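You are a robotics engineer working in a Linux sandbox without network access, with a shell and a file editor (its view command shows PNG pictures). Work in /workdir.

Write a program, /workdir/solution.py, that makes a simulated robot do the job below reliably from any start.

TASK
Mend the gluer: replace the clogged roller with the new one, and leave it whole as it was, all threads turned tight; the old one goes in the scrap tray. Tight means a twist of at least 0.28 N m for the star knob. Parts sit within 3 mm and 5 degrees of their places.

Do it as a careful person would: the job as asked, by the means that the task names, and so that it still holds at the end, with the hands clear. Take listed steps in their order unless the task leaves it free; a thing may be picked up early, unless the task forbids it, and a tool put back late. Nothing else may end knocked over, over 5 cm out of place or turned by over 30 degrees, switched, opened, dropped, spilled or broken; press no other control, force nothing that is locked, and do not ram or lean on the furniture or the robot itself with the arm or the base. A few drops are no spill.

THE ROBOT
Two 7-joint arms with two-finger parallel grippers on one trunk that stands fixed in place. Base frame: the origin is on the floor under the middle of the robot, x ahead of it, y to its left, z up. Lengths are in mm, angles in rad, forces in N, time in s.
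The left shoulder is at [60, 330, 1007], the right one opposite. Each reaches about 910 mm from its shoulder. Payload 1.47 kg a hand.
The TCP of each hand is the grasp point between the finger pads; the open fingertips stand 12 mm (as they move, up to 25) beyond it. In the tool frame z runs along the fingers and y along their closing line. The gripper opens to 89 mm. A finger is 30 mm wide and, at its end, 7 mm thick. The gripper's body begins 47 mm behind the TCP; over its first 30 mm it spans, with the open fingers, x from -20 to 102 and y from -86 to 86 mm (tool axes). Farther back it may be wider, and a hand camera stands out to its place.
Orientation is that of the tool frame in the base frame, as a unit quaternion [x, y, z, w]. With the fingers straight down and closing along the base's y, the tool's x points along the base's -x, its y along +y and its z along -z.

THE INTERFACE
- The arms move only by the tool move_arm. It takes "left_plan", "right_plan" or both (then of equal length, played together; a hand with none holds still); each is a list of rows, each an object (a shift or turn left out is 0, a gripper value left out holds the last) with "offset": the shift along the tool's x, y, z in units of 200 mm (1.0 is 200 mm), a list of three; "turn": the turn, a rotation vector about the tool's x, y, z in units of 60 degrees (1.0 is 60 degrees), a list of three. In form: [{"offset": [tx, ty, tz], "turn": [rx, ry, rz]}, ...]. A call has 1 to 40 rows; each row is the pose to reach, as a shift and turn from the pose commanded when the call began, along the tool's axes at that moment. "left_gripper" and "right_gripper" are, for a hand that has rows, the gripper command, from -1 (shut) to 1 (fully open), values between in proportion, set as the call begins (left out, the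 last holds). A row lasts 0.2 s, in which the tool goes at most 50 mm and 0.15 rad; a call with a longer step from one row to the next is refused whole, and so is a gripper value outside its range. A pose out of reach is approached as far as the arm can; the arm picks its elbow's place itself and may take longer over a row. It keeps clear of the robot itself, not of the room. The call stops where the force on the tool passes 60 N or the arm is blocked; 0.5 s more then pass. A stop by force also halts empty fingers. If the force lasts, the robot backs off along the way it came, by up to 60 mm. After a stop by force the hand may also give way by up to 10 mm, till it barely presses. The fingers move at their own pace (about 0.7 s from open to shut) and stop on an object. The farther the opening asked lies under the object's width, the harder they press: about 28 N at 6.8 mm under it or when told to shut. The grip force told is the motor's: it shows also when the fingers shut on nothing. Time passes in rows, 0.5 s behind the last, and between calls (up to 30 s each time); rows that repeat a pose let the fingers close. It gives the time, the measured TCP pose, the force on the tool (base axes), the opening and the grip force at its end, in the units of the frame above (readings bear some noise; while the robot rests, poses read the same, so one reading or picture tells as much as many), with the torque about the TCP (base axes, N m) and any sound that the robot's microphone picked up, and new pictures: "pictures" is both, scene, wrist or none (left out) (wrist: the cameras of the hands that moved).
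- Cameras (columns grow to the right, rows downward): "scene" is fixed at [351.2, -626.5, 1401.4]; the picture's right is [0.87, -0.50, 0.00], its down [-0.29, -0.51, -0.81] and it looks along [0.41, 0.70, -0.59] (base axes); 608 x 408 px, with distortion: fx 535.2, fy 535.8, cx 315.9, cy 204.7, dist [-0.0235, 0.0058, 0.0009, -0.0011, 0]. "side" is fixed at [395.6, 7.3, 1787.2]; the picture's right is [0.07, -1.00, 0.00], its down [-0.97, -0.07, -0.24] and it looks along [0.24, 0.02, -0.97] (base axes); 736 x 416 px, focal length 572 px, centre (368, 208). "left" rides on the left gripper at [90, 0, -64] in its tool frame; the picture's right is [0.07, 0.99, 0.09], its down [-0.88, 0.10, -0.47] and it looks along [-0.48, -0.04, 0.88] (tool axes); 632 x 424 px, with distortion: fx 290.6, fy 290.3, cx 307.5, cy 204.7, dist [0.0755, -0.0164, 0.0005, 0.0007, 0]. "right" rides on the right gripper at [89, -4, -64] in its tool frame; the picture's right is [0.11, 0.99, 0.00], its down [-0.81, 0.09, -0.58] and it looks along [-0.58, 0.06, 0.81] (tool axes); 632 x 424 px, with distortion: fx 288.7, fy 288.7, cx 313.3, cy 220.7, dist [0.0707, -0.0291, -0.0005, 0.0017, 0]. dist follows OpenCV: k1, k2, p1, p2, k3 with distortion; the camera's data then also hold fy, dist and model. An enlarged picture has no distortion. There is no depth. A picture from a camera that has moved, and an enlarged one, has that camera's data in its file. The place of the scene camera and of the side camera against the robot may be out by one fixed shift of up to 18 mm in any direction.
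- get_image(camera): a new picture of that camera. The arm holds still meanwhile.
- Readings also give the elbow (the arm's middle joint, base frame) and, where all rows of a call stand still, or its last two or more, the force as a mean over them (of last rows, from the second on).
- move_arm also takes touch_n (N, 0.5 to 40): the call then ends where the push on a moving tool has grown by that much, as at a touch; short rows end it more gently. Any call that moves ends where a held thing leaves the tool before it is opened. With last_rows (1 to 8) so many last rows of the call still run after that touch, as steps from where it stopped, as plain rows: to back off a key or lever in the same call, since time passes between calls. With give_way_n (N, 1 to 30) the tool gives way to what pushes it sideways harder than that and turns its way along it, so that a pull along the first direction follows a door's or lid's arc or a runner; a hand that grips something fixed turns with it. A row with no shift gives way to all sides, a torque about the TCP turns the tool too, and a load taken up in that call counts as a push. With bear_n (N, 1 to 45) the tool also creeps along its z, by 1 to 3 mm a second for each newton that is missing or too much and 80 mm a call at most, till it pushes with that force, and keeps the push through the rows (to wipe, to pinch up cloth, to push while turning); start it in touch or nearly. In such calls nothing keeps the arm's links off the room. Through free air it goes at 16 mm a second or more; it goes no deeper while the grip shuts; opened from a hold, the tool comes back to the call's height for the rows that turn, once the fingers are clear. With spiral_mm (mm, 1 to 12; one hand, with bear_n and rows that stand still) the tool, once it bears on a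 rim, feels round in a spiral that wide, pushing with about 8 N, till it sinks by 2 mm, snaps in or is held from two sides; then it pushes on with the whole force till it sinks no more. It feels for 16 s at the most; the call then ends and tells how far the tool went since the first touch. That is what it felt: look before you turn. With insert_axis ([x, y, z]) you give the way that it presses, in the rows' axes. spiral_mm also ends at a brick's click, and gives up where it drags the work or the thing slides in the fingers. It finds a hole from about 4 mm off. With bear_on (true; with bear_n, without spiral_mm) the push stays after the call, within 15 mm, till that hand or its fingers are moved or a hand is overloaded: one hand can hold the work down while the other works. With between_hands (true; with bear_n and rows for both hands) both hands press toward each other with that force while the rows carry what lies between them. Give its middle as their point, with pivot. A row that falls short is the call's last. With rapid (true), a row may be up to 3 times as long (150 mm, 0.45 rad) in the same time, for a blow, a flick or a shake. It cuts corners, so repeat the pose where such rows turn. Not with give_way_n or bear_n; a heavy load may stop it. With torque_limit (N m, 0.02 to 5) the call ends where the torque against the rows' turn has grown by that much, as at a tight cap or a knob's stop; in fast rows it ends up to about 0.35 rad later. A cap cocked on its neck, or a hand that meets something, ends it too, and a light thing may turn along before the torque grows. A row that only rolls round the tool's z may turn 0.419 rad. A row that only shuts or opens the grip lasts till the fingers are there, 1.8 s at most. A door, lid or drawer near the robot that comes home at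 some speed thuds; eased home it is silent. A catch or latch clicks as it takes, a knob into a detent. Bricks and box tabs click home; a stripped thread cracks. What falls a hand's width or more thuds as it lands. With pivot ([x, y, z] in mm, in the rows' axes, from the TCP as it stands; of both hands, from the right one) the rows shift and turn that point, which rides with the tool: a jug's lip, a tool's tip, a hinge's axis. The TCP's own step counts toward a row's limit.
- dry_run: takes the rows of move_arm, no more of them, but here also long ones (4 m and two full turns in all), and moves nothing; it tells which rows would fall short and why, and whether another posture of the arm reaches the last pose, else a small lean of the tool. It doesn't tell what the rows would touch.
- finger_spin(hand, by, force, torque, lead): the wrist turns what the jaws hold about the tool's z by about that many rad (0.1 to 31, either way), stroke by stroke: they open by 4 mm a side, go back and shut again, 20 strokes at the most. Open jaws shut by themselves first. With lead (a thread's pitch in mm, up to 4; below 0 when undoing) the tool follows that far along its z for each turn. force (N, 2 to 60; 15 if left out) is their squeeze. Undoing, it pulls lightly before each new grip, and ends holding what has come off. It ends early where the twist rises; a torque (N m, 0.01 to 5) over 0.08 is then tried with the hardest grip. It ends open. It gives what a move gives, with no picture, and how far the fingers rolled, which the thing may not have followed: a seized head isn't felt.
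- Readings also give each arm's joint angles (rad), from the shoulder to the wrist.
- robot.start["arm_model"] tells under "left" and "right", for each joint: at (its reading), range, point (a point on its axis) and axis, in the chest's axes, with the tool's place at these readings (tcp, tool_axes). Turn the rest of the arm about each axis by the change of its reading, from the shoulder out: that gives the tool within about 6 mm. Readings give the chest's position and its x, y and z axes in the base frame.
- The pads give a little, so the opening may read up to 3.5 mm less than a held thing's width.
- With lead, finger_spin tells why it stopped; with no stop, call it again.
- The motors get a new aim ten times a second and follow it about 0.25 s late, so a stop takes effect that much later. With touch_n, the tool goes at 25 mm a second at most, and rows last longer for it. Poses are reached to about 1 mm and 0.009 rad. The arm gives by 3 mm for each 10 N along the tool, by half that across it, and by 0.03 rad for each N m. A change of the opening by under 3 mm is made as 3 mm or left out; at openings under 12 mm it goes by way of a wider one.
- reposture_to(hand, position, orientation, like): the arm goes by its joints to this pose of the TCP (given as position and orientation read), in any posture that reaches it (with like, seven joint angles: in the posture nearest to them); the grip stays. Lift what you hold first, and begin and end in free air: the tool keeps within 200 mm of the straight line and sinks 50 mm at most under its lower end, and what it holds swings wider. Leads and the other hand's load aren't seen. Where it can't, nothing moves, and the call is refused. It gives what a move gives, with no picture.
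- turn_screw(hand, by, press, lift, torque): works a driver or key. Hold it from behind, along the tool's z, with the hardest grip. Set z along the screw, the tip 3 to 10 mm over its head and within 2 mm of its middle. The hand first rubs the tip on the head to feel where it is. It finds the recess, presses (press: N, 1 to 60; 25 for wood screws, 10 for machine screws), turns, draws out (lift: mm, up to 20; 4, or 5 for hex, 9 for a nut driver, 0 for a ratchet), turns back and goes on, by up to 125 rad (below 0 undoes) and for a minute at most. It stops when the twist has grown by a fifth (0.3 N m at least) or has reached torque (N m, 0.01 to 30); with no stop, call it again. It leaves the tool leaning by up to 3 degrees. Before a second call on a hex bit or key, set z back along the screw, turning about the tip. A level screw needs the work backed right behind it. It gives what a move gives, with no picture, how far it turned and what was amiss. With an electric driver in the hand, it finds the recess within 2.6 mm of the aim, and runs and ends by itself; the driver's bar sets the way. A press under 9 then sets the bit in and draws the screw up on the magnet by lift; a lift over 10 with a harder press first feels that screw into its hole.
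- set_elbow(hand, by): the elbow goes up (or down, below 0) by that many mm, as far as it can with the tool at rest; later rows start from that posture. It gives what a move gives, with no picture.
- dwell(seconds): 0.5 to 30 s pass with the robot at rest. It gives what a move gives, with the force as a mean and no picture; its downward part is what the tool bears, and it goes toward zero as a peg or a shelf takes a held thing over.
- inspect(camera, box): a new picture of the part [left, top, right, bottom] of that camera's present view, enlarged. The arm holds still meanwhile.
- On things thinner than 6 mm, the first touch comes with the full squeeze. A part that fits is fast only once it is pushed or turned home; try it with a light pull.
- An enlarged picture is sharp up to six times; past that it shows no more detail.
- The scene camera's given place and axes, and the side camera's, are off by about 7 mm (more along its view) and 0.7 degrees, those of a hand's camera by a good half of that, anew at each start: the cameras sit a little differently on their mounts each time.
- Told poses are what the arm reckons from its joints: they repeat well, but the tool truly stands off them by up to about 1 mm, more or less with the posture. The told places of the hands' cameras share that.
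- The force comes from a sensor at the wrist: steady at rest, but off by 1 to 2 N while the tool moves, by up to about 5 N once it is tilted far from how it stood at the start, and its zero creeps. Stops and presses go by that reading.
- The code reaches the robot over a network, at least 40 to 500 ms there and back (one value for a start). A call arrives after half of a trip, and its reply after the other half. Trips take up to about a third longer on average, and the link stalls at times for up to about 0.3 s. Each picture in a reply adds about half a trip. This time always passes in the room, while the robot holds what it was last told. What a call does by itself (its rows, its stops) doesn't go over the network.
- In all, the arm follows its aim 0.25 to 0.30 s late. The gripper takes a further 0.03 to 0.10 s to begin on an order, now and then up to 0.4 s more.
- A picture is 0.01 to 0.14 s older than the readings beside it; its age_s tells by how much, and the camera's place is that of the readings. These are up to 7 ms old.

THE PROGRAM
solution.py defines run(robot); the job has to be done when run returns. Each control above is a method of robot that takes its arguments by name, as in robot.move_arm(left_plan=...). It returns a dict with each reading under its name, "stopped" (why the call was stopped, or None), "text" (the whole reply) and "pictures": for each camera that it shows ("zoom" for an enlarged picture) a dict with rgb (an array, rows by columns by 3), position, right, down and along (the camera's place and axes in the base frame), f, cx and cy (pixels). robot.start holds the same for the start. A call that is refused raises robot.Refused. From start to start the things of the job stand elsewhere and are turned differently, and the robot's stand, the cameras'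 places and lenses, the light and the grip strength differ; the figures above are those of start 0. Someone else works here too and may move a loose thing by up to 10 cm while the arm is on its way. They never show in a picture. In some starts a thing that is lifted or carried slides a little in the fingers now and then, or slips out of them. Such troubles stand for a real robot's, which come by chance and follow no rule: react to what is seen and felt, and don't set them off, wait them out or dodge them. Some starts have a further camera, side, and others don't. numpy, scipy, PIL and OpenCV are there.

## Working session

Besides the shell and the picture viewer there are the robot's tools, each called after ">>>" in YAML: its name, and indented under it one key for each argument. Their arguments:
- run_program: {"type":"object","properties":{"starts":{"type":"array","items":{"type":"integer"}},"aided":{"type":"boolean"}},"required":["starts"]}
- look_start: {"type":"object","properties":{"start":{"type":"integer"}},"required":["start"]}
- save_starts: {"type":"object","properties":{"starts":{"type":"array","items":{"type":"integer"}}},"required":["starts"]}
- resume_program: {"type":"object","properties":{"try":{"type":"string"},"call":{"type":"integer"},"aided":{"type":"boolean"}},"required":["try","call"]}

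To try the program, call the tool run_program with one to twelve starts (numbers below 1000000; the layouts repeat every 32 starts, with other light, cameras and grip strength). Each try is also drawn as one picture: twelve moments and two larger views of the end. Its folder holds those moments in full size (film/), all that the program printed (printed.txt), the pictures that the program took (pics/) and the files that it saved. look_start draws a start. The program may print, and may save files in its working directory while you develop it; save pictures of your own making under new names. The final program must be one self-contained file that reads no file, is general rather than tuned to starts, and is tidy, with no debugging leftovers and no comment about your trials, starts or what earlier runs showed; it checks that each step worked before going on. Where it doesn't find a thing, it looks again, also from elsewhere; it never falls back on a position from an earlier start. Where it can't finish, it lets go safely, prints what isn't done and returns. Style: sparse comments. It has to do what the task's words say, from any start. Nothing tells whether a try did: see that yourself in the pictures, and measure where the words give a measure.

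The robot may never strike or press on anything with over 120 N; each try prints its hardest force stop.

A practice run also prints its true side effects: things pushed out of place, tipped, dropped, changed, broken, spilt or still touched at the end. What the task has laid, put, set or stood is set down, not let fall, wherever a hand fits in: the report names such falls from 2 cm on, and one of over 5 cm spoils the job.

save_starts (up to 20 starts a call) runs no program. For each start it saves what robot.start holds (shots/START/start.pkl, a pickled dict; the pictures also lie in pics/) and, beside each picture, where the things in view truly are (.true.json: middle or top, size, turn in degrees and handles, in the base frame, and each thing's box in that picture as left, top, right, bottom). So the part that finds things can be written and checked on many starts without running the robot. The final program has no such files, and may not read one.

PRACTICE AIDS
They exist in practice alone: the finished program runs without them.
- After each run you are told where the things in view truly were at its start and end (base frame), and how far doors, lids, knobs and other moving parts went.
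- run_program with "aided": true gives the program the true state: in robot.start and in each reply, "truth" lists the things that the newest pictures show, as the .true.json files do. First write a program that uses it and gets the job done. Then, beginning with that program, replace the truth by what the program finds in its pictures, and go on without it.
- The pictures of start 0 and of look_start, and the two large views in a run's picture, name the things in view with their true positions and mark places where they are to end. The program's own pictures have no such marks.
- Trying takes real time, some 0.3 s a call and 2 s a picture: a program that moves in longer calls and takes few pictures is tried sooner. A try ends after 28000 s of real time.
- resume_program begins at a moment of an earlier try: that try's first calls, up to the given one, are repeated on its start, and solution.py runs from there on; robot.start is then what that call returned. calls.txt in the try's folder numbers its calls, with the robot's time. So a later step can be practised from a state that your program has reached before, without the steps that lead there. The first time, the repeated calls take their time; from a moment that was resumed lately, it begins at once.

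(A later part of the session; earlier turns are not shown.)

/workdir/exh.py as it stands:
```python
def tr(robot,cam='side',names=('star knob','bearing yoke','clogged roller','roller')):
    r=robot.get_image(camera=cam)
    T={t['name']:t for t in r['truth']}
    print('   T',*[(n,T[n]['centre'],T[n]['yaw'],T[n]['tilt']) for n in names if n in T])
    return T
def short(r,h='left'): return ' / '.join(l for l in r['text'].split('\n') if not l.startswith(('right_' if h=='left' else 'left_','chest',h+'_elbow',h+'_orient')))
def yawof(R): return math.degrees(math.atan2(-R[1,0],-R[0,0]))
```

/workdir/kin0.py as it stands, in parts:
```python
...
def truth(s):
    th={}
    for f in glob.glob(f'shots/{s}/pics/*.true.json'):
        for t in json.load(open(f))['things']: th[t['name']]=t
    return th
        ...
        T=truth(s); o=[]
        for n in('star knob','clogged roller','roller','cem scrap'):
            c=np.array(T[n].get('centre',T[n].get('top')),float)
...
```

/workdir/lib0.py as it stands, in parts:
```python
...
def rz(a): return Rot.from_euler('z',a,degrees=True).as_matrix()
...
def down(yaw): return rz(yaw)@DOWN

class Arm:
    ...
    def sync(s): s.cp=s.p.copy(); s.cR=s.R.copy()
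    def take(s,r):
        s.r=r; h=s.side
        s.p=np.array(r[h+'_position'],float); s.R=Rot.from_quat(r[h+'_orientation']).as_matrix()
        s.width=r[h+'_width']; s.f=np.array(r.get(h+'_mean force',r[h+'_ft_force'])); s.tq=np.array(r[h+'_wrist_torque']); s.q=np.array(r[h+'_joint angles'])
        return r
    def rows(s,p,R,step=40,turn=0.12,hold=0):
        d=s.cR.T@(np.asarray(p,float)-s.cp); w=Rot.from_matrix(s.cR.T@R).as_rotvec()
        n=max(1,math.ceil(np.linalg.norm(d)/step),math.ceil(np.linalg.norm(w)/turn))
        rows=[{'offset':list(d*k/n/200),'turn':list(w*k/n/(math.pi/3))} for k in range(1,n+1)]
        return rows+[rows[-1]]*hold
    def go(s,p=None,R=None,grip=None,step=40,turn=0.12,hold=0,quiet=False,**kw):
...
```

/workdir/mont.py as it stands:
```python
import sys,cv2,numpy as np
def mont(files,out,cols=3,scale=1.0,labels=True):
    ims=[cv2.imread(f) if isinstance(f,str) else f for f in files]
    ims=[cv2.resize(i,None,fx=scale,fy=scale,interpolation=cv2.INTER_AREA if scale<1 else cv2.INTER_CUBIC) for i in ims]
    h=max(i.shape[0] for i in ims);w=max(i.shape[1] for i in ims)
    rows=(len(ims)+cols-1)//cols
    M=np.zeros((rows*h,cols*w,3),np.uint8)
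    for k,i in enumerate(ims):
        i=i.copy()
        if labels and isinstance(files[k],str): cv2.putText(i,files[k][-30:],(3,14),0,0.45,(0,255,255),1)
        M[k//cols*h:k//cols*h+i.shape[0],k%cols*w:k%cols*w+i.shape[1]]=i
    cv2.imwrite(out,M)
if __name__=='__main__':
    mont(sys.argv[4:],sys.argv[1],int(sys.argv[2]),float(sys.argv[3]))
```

View /workdir/v/a.png

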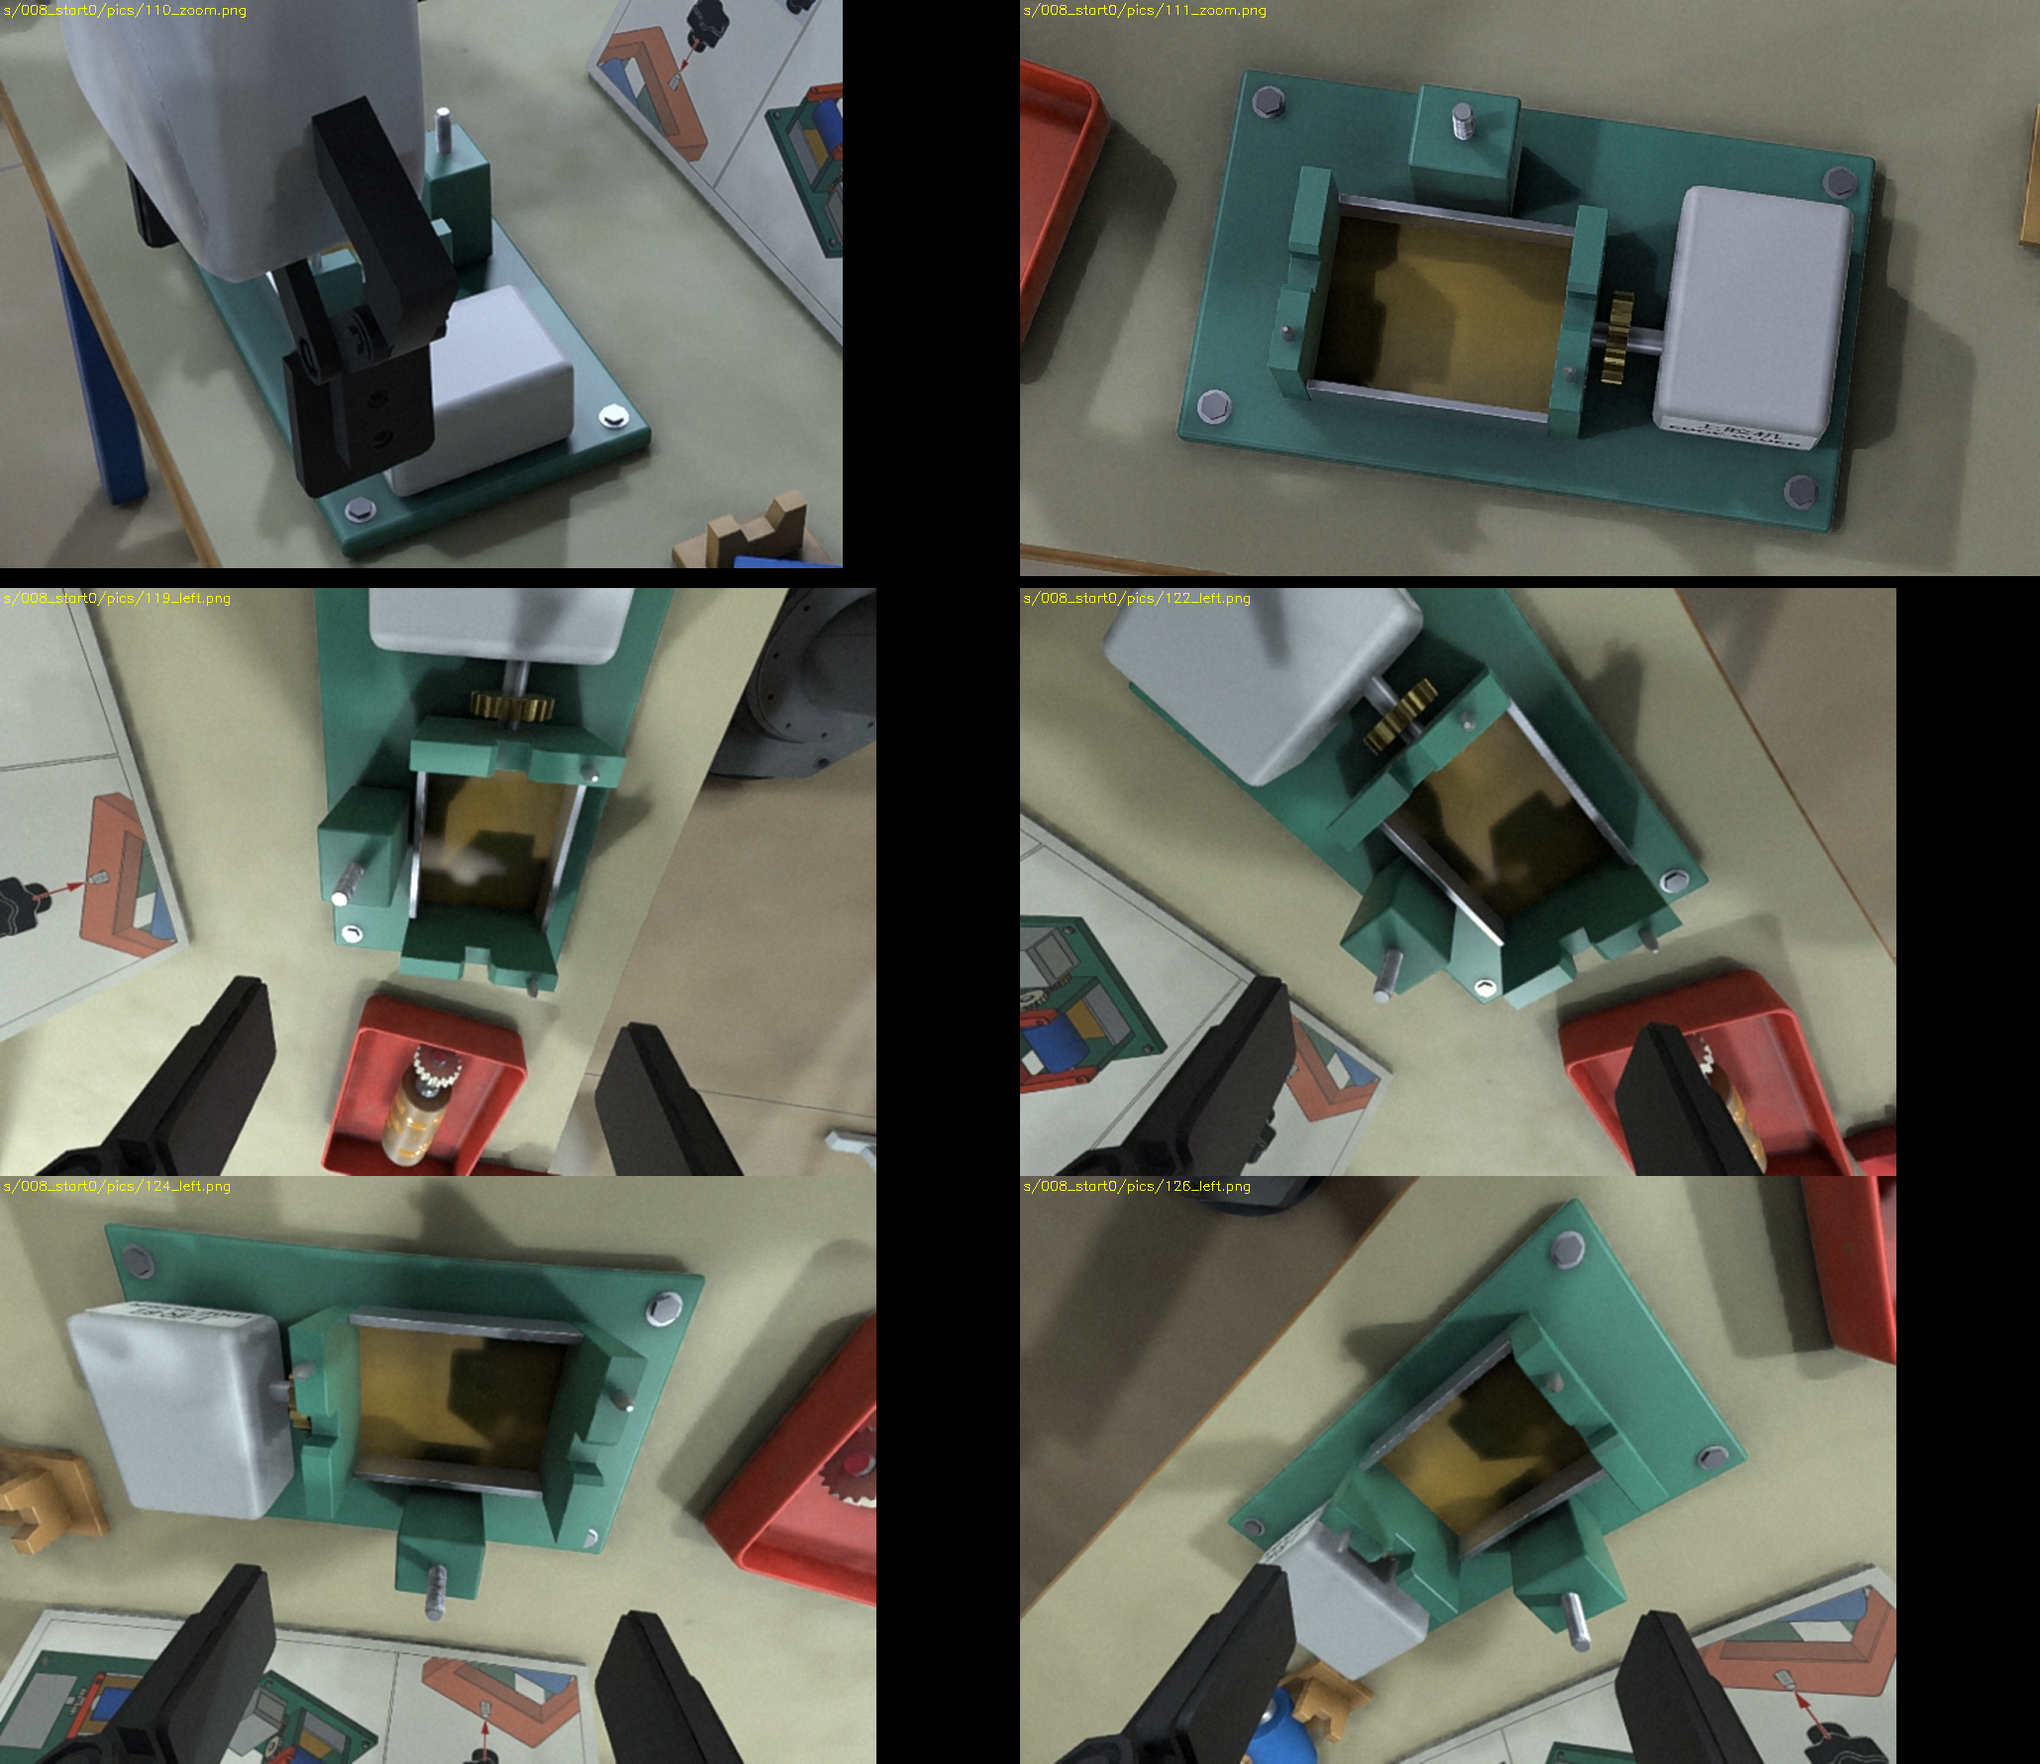

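View /workdir/v/b.png

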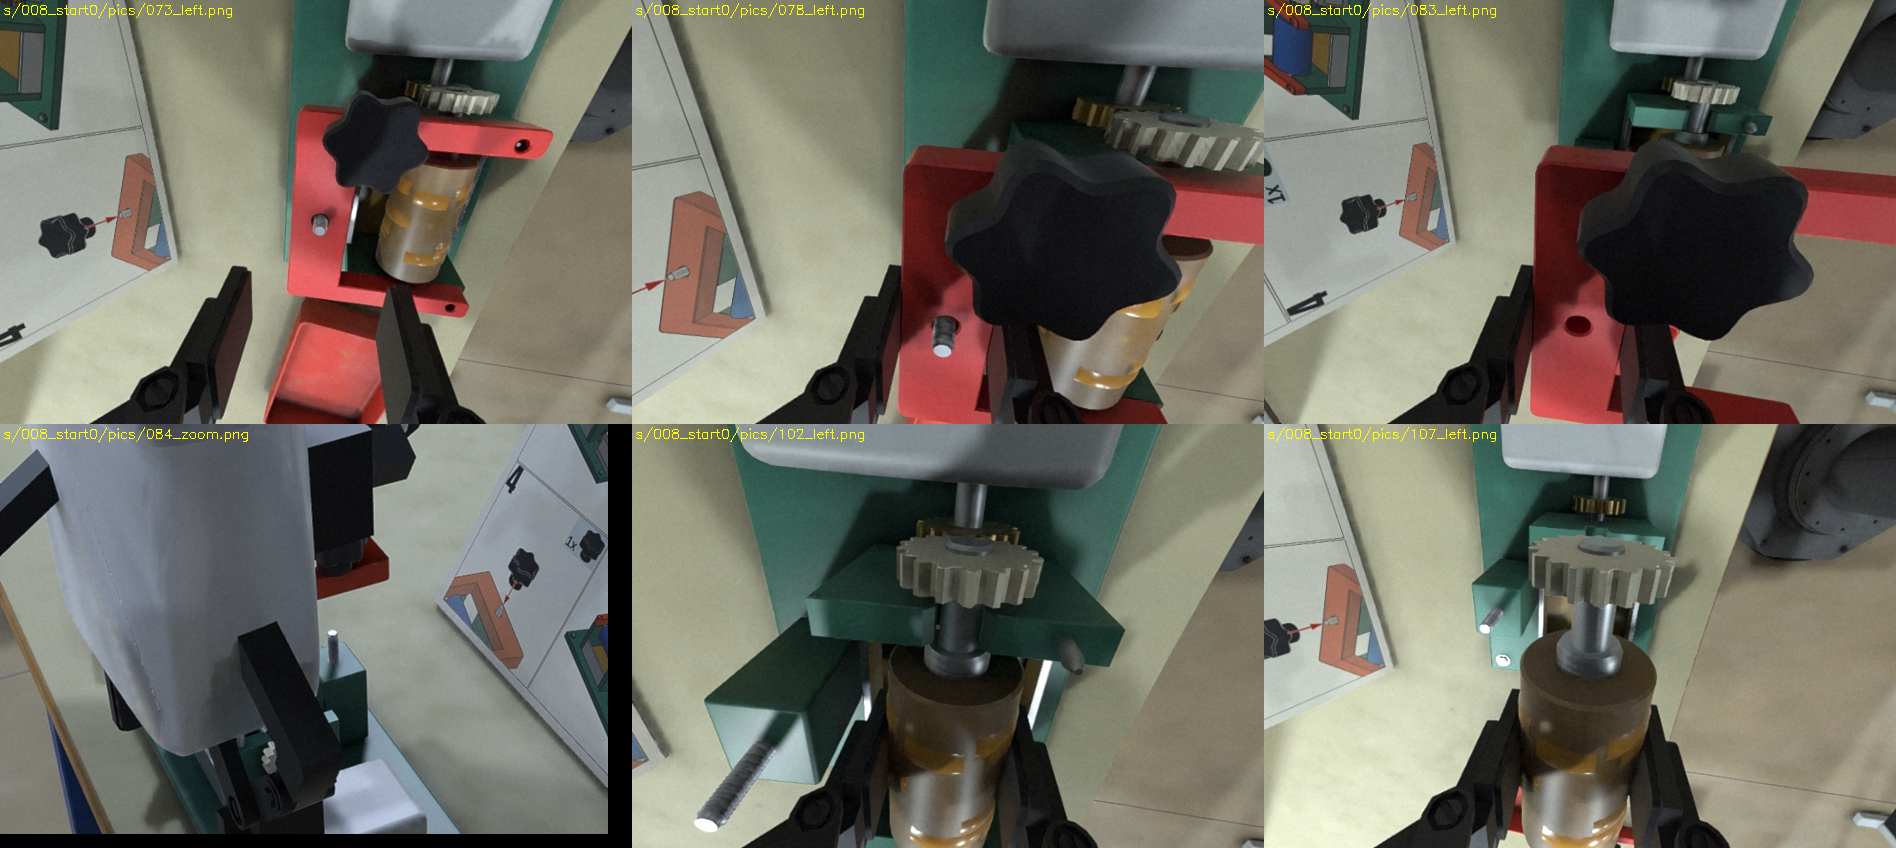

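```bash
cd /workdir
cat > vis0.py <<'E'
import numpy as np,cv2,json
def loadpic(f):
    p={k:(np.array(v,float) if isinstance(v,list) else v) for k,v in json.load(open(f[:-4]+'.json')).items()}
    p['rgb']=cv2.imread(f)[:,:,::-1].copy(); return p
def project(p,X):
    d=np.asarray(X,float)-p['position']; z=d@p['along']; z=np.where(z<1,1e-3,z); x=d@p['right']/z; y=d@p['down']/z
    if 'dist' in p:
        k1,k2,p1,p2,k3=p['dist']; r=np.minimum(x*x+y*y,2.5); g=1+k1*r+k2*r*r+k3*r**3
        x,y=x*g+2*p1*x*y+p2*(r+2*x*x),y*g+p1*(r+2*y*y)+2*p2*x*y
    return np.stack([p['cx']+p['f']*x,p['cy']+p.get('fy',p['f'])*y],-1)
def ortho(p,o,G,xr,yr,z,res):
    xs=np.arange(xr[1],xr[0],-res); ys=np.arange(yr[1],yr[0],-res)
    X=np.stack([*np.meshgrid(xs,ys,indexing='ij'),np.full((len(xs),len(ys)),z)],-1)@G.T+o
    uv=project(p,X).astype(np.float32)
    return cv2.remap(p['rgb'],uv[...,0],uv[...,1],cv2.INTER_LINEAR)
E
cat > t1.py <<'E'
from vis0 import *; from kin0 import *; from mont import mont
ims=[]
for s in range(32):
    T=truth(s); y=T['bearing yoke']; o=np.array(y['centre']); G=rz(y['yaw']+90)
    im=ortho(loadpic(f'shots/{s}/pics/000_side.png'),o,G,(-250,450),(-850,750),-82,3.4)[:,:,::-1].copy()
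    cv2.putText(im,str(s),(3,20),0,0.7,(0,255,255),2); ims.append(im)
    r=G.T@(np.array(T['roller']['centre'])-o); t=G.T@(np.array(T['cem scrap']['top'])-o)
    print(s,r[:2].round(),t[:2].round(),(G.T@(np.array([0,0,0])-o))[:2].round(),end=' ; ')
mont(ims,'v/a.png',4)
E
python3 t1.py
```

```text
0 [  83. -307.] [  7. 259.] [-629. -110.] ; 1 [  -7. -269.] [ 61. 301.] [-630. -104.] ; 2 [  34. -369.] [ 18. 302.] [-657.  -46.] ; 3 [  74. -260.] [  2. 268.] [-650.   46.] ; 4 [  89. -322.] [ 13. 312.] [-635. -108.] ; 5 [  98. -296.] [105. 215.] [-650.  -49.] ; 6 [ -36. -337.] [ 31. 230.] [-652. -109.] ; 7 [ -41. -285.] [ 14. 291.] [-631. -141.] ; 8 [  82. -231.] [ 75. 216.] [-611. -106.] ; 9 [  54. -254.] [ 32. 276.] [-627.  -32.] ; 10 [ 121. -277.] [-25. 251.] [-640.  -70.] ; 11 [  26. -330.] [ 10. 216.] [-637.  -63.] ; 12 [  79. -284.] [ 22. 262.] [-630.  -24.] ; 13 [  38. -277.] [ 51. 224.] [-698. -111.] ; 14 [ 128. -226.] [ -4. 242.] [-643.   -5.] ; 15 [  89. -341.] [-14. 269.] [-658.   52.] ; 16 [ -20. -320.] [-23. 246.] [-625.   21.] ; 17 [  82. -349.] [ 65. 276.] [-684.   28.] ; 18 [ 138. -306.] [ 85. 253.] [-659.  -36.] ; 19 [  86. -247.] [ 54. 221.] [-664.  -77.] ; 20 [  12. -341.] [-33. 236.] [-624. -123.] ; 21 [  86. -234.] [ 20. 230.] [-632.  -48.] ; 22 [ -21. -385.] [ -1. 258.] [-647.   27.] ; 23 [ -58. -299.] [  9. 227.] [-624.   -8.] ; 24 [ -22. -378.] [ 42. 264.] [-639. -132.] ; 25 [ 133. -240.] [101. 267.] [-655. -126.] ; 26 [ 120. -219.] [ -9. 288.] [-658.  -62.] ; 27 [ -29. -262.] [106. 255.] [-617. -132.] ; 28 [ -64. -267.] [-28. 287.] [-641.   37.] ; 29 [  91. -261.] [-27. 279.] [-653. -107.] ; 30 [  72. -252.] [  6. 261.] [-648.  -10.] ; 31 [ -34. -246.] [-44. 269.] [-624.   27.] ; 
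```

View /workdir/v/a.png

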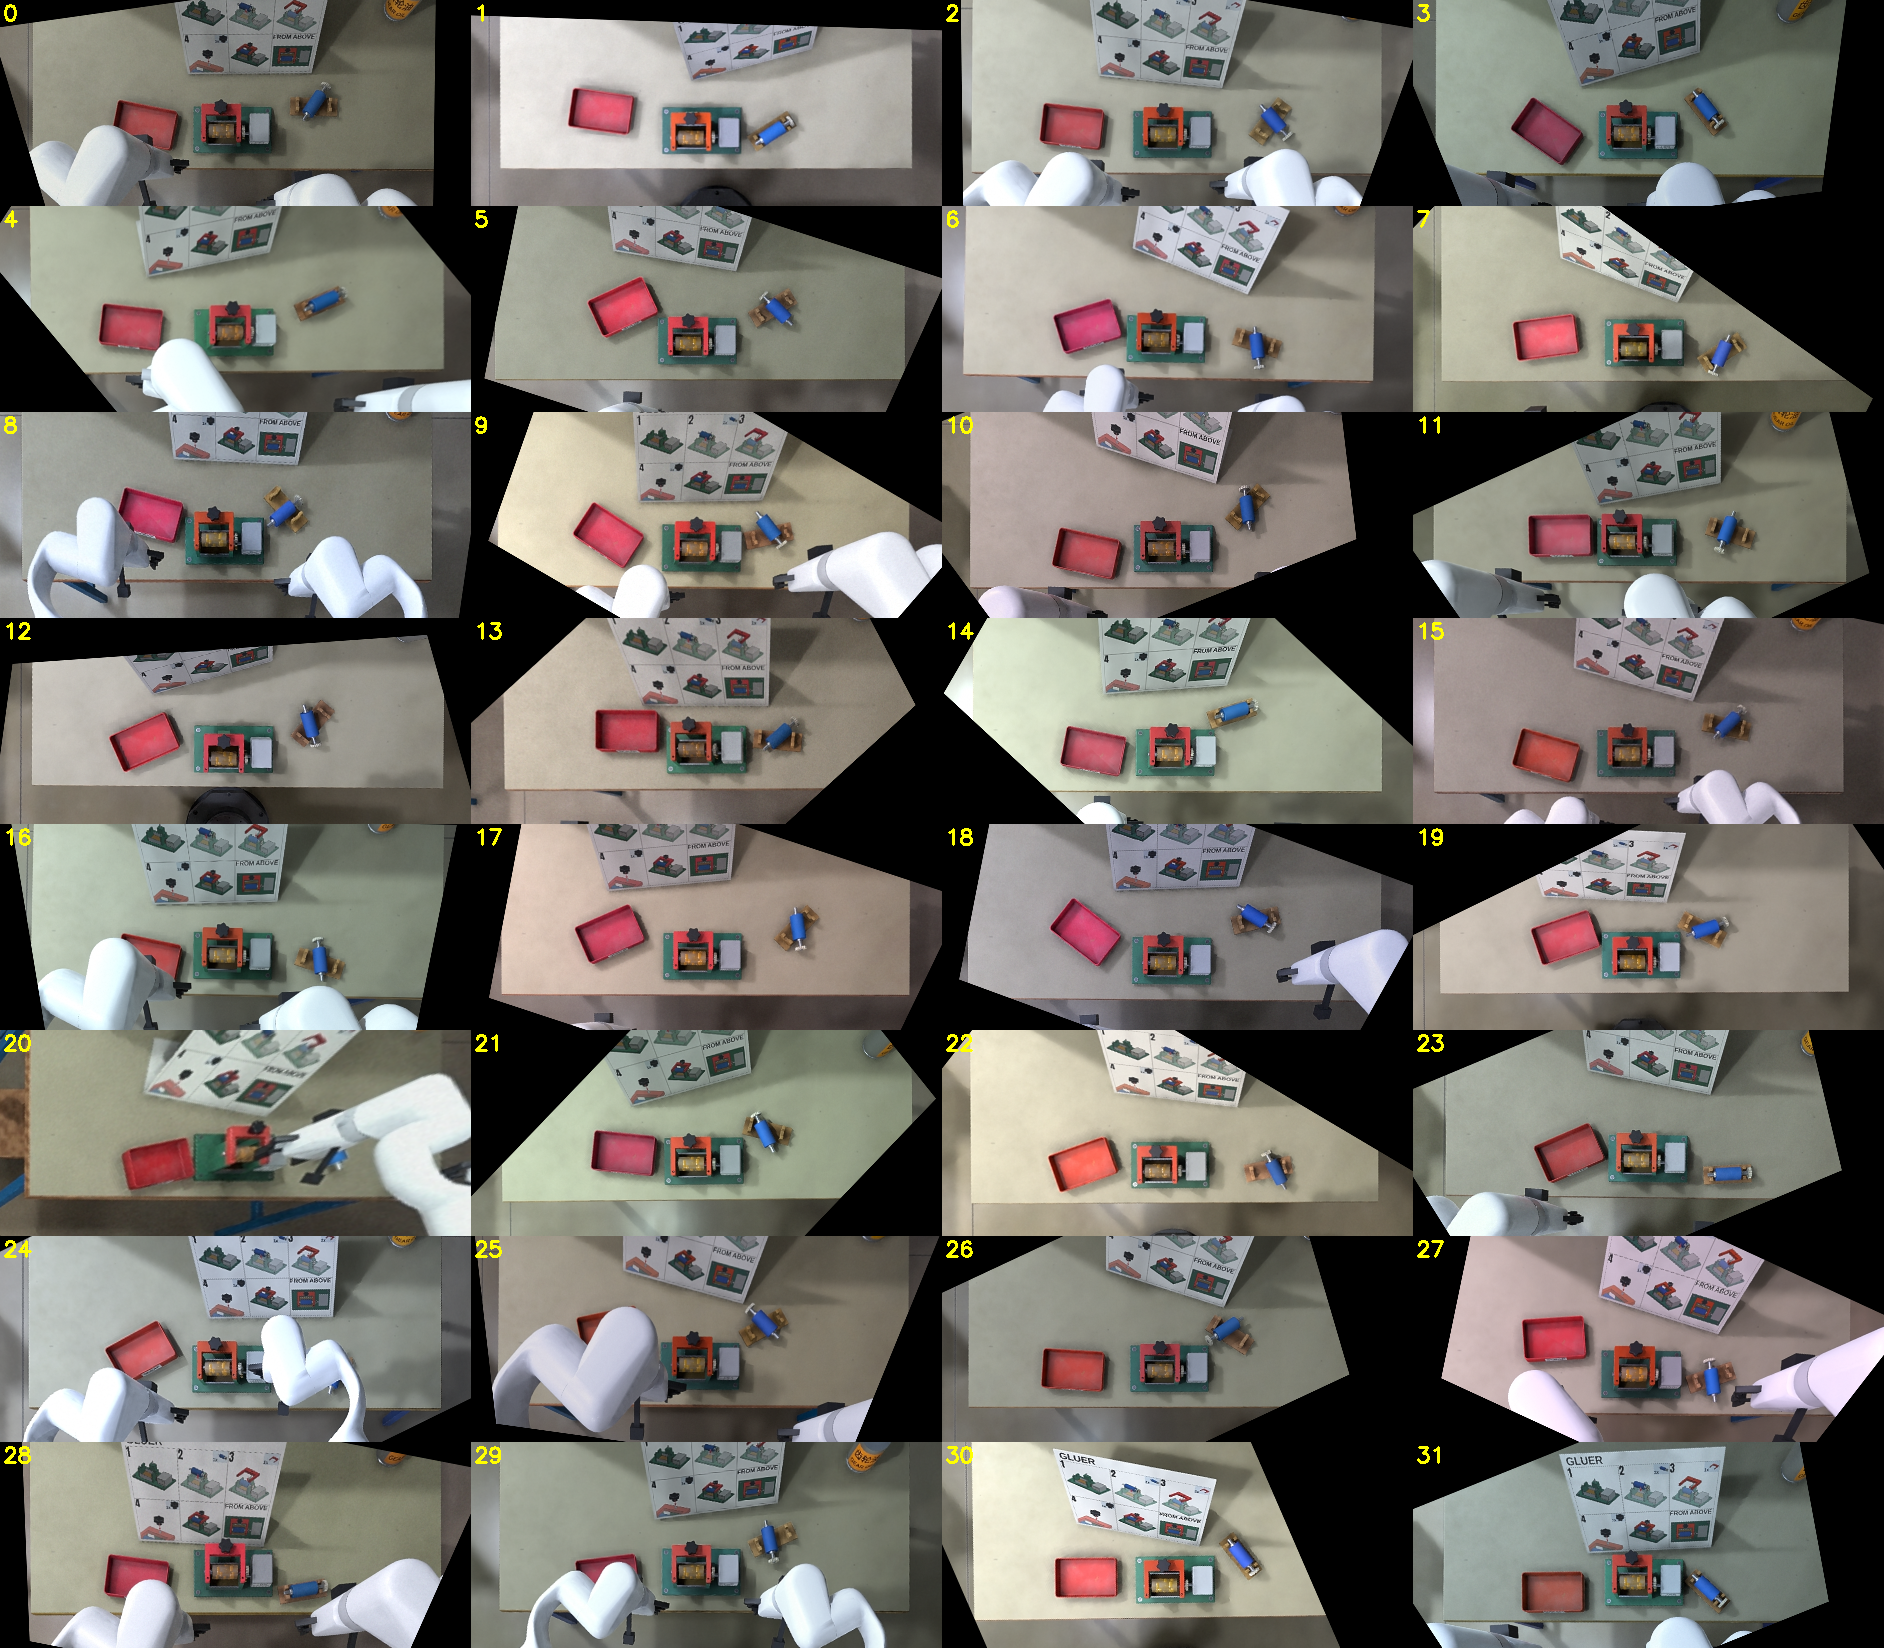

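```bash
cd /workdir; cat > ex6.py <<'E'
def run(robot):
    L=Arm(robot,'left'); R=Arm(robot,'right')
    for A,sg in((L,1),(R,-1)):
        r=A.take(robot.reposture_to(hand=A.side,position=[470,sg*250,1030],orientation=list(Rot.from_matrix(down(sg*45)).as_quat()),like=[0.2,0.1,0,1.7,0,1.5,-2.2])); A.sync()
        print(short(r,A.side))
    for A,sg in((L,1),(R,-1)):
        for d in (680,700,710,720,730):
            p=np.array([60+d*math.cos(0.45),sg*(330-d*math.sin(0.45)),865])
            r=robot.dry_run(**{A.side+'_plan':A.rows(p,down(sg*90),step=60,turn=.3)})
            print(d,{k:v for k,v in r.items() if k not in('pictures','truth')})
    for A,sg in((L,1),(R,-1)):
        for d in (600,680,700,710,720,730):
            p=np.array([60+d*math.cos(0.45),sg*(330-d*math.sin(0.45)),885])
            r=A.go(p,down(sg*90)); print(A.q,r[A.side+'_elbow'])
        A.go([470,sg*250,1030],down(sg*45)); print(A.q,A.r[A.side+'_elbow'])
        A.go([470,sg*450,1030],down(sg*45)); print(A.q,A.r[A.side+'_elbow'])
E
cat lib0.py exh.py ex6.py > solution.py
```

```text
(no output)
```

>>> run_program:
  starts: [22]

```text
start 22: the program ran to its end; ended at 33 s after 28 calls; force stops 0; side effects: none; picture: runs/009_start22/film.png
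truly, at the start (base frame, mm): roller middle [588.0, -465.0, 758.0], turned 23.0 degrees; bearing yoke middle [642.0, -83.0, 812.0], turned -95.0 degrees; star knob middle [684.0, -86.0, 834.0], turned -95.0 degrees; clogged roller middle [621.0, -86.0, 796.0], turned -95.0 degrees; cem scrap top [663.0, 174.0, 734.0], turned -76.0 degrees; roller cradle middle [593.0, -446.0, 748.0], turned -83.0 degrees
truly, at the end (base frame, mm): roller middle [588.0, -465.0, 758.0], turned 23.0 degrees; bearing yoke middle [642.0, -83.0, 812.0], turned -95.0 degrees; star knob middle [684.0, -86.0, 834.0], turned -95.0 degrees; clogged roller middle [621.0, -86.0, 796.0], turned -95.0 degrees; cem scrap top [663.0, 174.0, 734.0], turned -76.0 degrees; roller cradle middle [593.0, -446.0, 748.0], turned -83.0 degrees; scrap tray middle [663.0, 174.0, 748.0], turned -76.0 degrees
by 7.0 mm and 0.0 rad)
[ 0.45  1.21 -0.    0.39 -0.    1.55 -1.12] [323.0, 203.0, 1062.1]
l [717.3  12.5 885. ] -> [701.7  20.6 884.7] re 0.005 w 88.8 0.0 f [-0.2  0.1 -0.3] tq [ 0.   -0.04  0.01] q7 -1.119 left hand out of reach, approached as far as the arm can: row 1 (row 1: the arm is stretched; short by 10.0 mm and 0.0 rad)
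[ 0.45  1.21 -0.    0.39 -0.    1.55 -1.12] [323.0, 203.1, 1063.1]
l [ 470.  250. 1030.] -> [ 471.4  251.5 1028.9] re 0.006 w 88.8 0.0 f [ 0.2  0.3 -0.1] tq [-0.03  0.04 -0.01] q7 -2.171
[ 0.2  -0.2  -0.02  2.07  0.    1.27 -2.17] [54.1, 331.9, 1305.0]
l [ 470.  450. 1030.] -> [ 473.   451.7 1027.8] re 0.008 w 88.8 0.1 f [-0.2  0.  -0.1] tq [-0.01 -0.02  0.  ] q7 -2.609
[ 0.03 -0.17 -0.29  2.04 -0.04  1.27 -2.61] [62.0, 345.1, 1304.0]
r [600.3 -69.  885. ] -> [600.2 -69.5 886.7] re 0.003 w 88.8 0.0 f [-0.1 -0.1  0.1] tq [ 0.02 -0.02  0.01] q7 -1.127
[ 0.46  0.51 -0.02  1.59  0.01  1.04 -1.13] [228.1, -246.7, 1237.9]
r [672.3 -34.2 885. ] -> [672.3 -35.1 885.9] re 0.003 w 88.8 0.1 f [-0.1 -0.2 -0.3] tq [ 0.03 -0.03  0.  ] q7 -1.126
[ 0.45  0.84 -0.01  1.04  0.01  1.26 -1.13] [288.0, -218.9, 1162.9]
r [690.3 -25.5 885. ] -> [690.8 -26.4 886.4] re 0.002 w 88.8 0.1 f [-0.1 -0.1  0.1] tq [ 0.01 -0.03  0.  ] q7 -1.124
[ 0.45  0.98 -0.01  0.8   0.01  1.36 -1.12] [305.0, -212.0, 1127.0]
r [699.3 -21.2 885. ] -> [699.5 -22.1 885.9] re 0.002 w 88.8 0.1 f [-0.1 -0.1 -0.3] tq [ 0.   -0.02  0.  ] q7 -1.124
[ 0.45  1.09 -0.01  0.6   0.01  1.45 -1.12] [316.0, -207.1, 1095.9]
r [708.3 -16.8 885. ] -> [703.1 -20.1 886.1] re 0.005 w 88.8 0.1 f [-0.2 -0.1  0.2] tq [ 0.01 -0.04  0.01] q7 -1.122 right hand out of reach, approached as far as the arm can: row 1 (row 1: the arm is stretched; short by 6.0 mm and 0.0 rad)
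[ 0.45  1.22 -0.01  0.36  0.01  1.55 -1.12] [324.1, -202.9, 1059.0]
r [717.3 -12.5 885. ] -> [702.8 -20.1 885.8] re 0.004 w 88.8 0.1 f [-0.2 -0.2  0. ] tq [ 0.04 -0.03  0.  ] q7 -1.122 right hand out of reach, approached as far as the arm can: row 1 (row 1: the arm is stretched; short by 10.0 mm and 0.0 rad)
[ 0.45  1.22 -0.01  0.37  0.01  1.55 -1.12] [324.1, -202.9, 1059.0]
r [ 470. -250. 1030.] -> [ 470.6 -249.3 1029.2] re 0.008 w 88.8 0.1 f [-0.2 -0.1  0.1] tq [ 0.02 -0.04  0.  ] q7 -2.161
[ 0.18 -0.2   0.01  2.07  0.01  1.27 -2.16] [53.0, -331.0, 1305.0]
r [ 470. -450. 1030.] -> [ 470.5 -449.7 1029.2] re 0.006 w 88.8 0.0 f [0.3 0.2 0.1] tq [-0.01  0.03  0.  ] q7 -2.599
[ 0.01 -0.17 -0.27  2.04 -0.04  1.27 -2.6 ] [59.0, -344.0, 1304.0]
```

```bash
cd /workdir; head -7 runs/009_start22/printed.txt | cut -c1-900
```

```text
time: 2.2 / left_position: [470.1, 249.1, 1030.0] / left_ft_force: [-0.1, -0.1, 0.0] / left_wrist_torque: [0.04, -0.02, 0.0] / left_width: 88.8 / left_grasp_force: 0.0 / left_joint angles: [0.314, -0.208, -0.11, 2.079, -0.023, 1.267, -2.142]
time: 4.2 / right_position: [470.3, -249.5, 1029.5] / right_ft_force: [0.0, 0.0, 0.1] / right_wrist_torque: [0.0, -0.01, 0.0] / right_width: 88.8 / right_grasp_force: 0.0 / right_joint angles: [0.314, -0.204, -0.108, 2.077, -0.024, 1.269, -2.143]
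680 {'stopped': None, 'text': 'every row is in reach', 'every row is in reach': ''}
700 {'stopped': None, 'text': 'every row is in reach', 'every row is in reach': ''}
710 {'stopped': None, 'text': 'every row is in reach', 'every row is in reach': ''}
720 {'stopped': None, 'text': 'every row is in reach', 'every row is in reach': ''}
730 {'stopped': None, 'text': 'left hand would fall short: row 7 (row 7: the arm is stretched; short by 17.0 mm and 0.035 rad; no clear posture reaches the last pose from here; it does with the tool turned by [-0.192, -0.192, 0.0] rad about the base axes)', 'left hand would fall short': 'row 7 (row 7: the arm is stretched; short by 17.0 mm and 0.035 rad; no clear posture reaches the last pose from here; it does with the tool turned by [-0.192, -0.192, 0.0] rad about the base axes)'}
```

```bash
cd /workdir
cat > ex7.py <<'E'
def wrist(side,p,R):
    S=np.array([60,330 if side=='left' else -330,1007.]); d=S-(p-247*R[:,2]); h=d@R[:,2]
    return math.hypot(math.sqrt(d@d-h*h)-76,h)
def lean(az,a): return Rot.from_rotvec(np.radians(a)*np.array([math.sin(math.radians(az)),-math.cos(math.radians(az)),0])).as_matrix()
def viewpose(side,c,yaw,dist,extra=0,daz=0):
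    az=math.degrees(math.atan2(c[1]-(330 if side=='left' else -330),c[0]-60))
    for a in range(0,50,2):
        R=lean(az,a)@down(yaw); p=c-dist*R[:,2]
        if wrist(side,p,R)<620: break
    R=lean(az+daz,extra)@R
    return c-dist*R[:,2],R
V=[]
def snap(robot,A,tag):
    r=robot.get_image(camera=A.side); A.take(r)
    V.append(dict(tag=tag,side=A.side,pic=r['pictures'][A.side],p=A.p,R=A.R,w=A.width,truth=r['truth']))
def run(robot):
    T={t['name']:t for t in robot.start['truth']}
    L=Arm(robot,'left'); R=Arm(robot,'right')
    for A,sg in((L,1),(R,-1)):
        r=A.take(robot.reposture_to(hand=A.side,position=[500,sg*250,1030],orientation=list(Rot.from_matrix(down(sg*10)).as_quat()),like=[0.2,0.1,0,1.7,0,1.5,-2.7])); A.sync()
        snap(robot,A,'survey')
    c=np.array(T['bearing yoke']['centre'],float)
    for A,sg in((L,1),(R,-1)):
        az=math.degrees(math.atan2(c[1]-sg*330,c[0]-60))
        for rel,dist,extra,daz in((30,130,25,0),(100,110,0,0),(170,140,15,-90*sg),(240,120,0,0),(310,120,15,90*sg)):
            p,Q=viewpose(A.side,c,az+sg*rel,dist,extra,daz); A.go(p,Q,quiet=True); snap(robot,A,'cal')
        for rel in (200,90): A.go([500,sg*300,1000],down(az+sg*rel),quiet=True,turn=.14)
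        t=np.array(T['cem scrap']['top'] if sg>0 else T['roller']['centre'],float)
        az=math.degrees(math.atan2(t[1]-sg*330,t[0]-60))
        for rel in (40,130):
            p,Q=viewpose(A.side,t,az+sg*rel,190 if sg>0 else 140); A.go(p,Q,quiet=True); snap(robot,A,'tray' if sg>0 else 'roller')
        for rel in (130,40):
            t=np.array([600,sg*600,c[2]-82]);p,Q=viewpose(A.side,t,sg*rel,230); A.go(p,Q,quiet=True); snap(robot,A,'park')
    pickle.dump(V,open('views.pkl','wb'))
E
cat lib0.py exh.py ex7.py > solution.py
```

```text
(no output)
```

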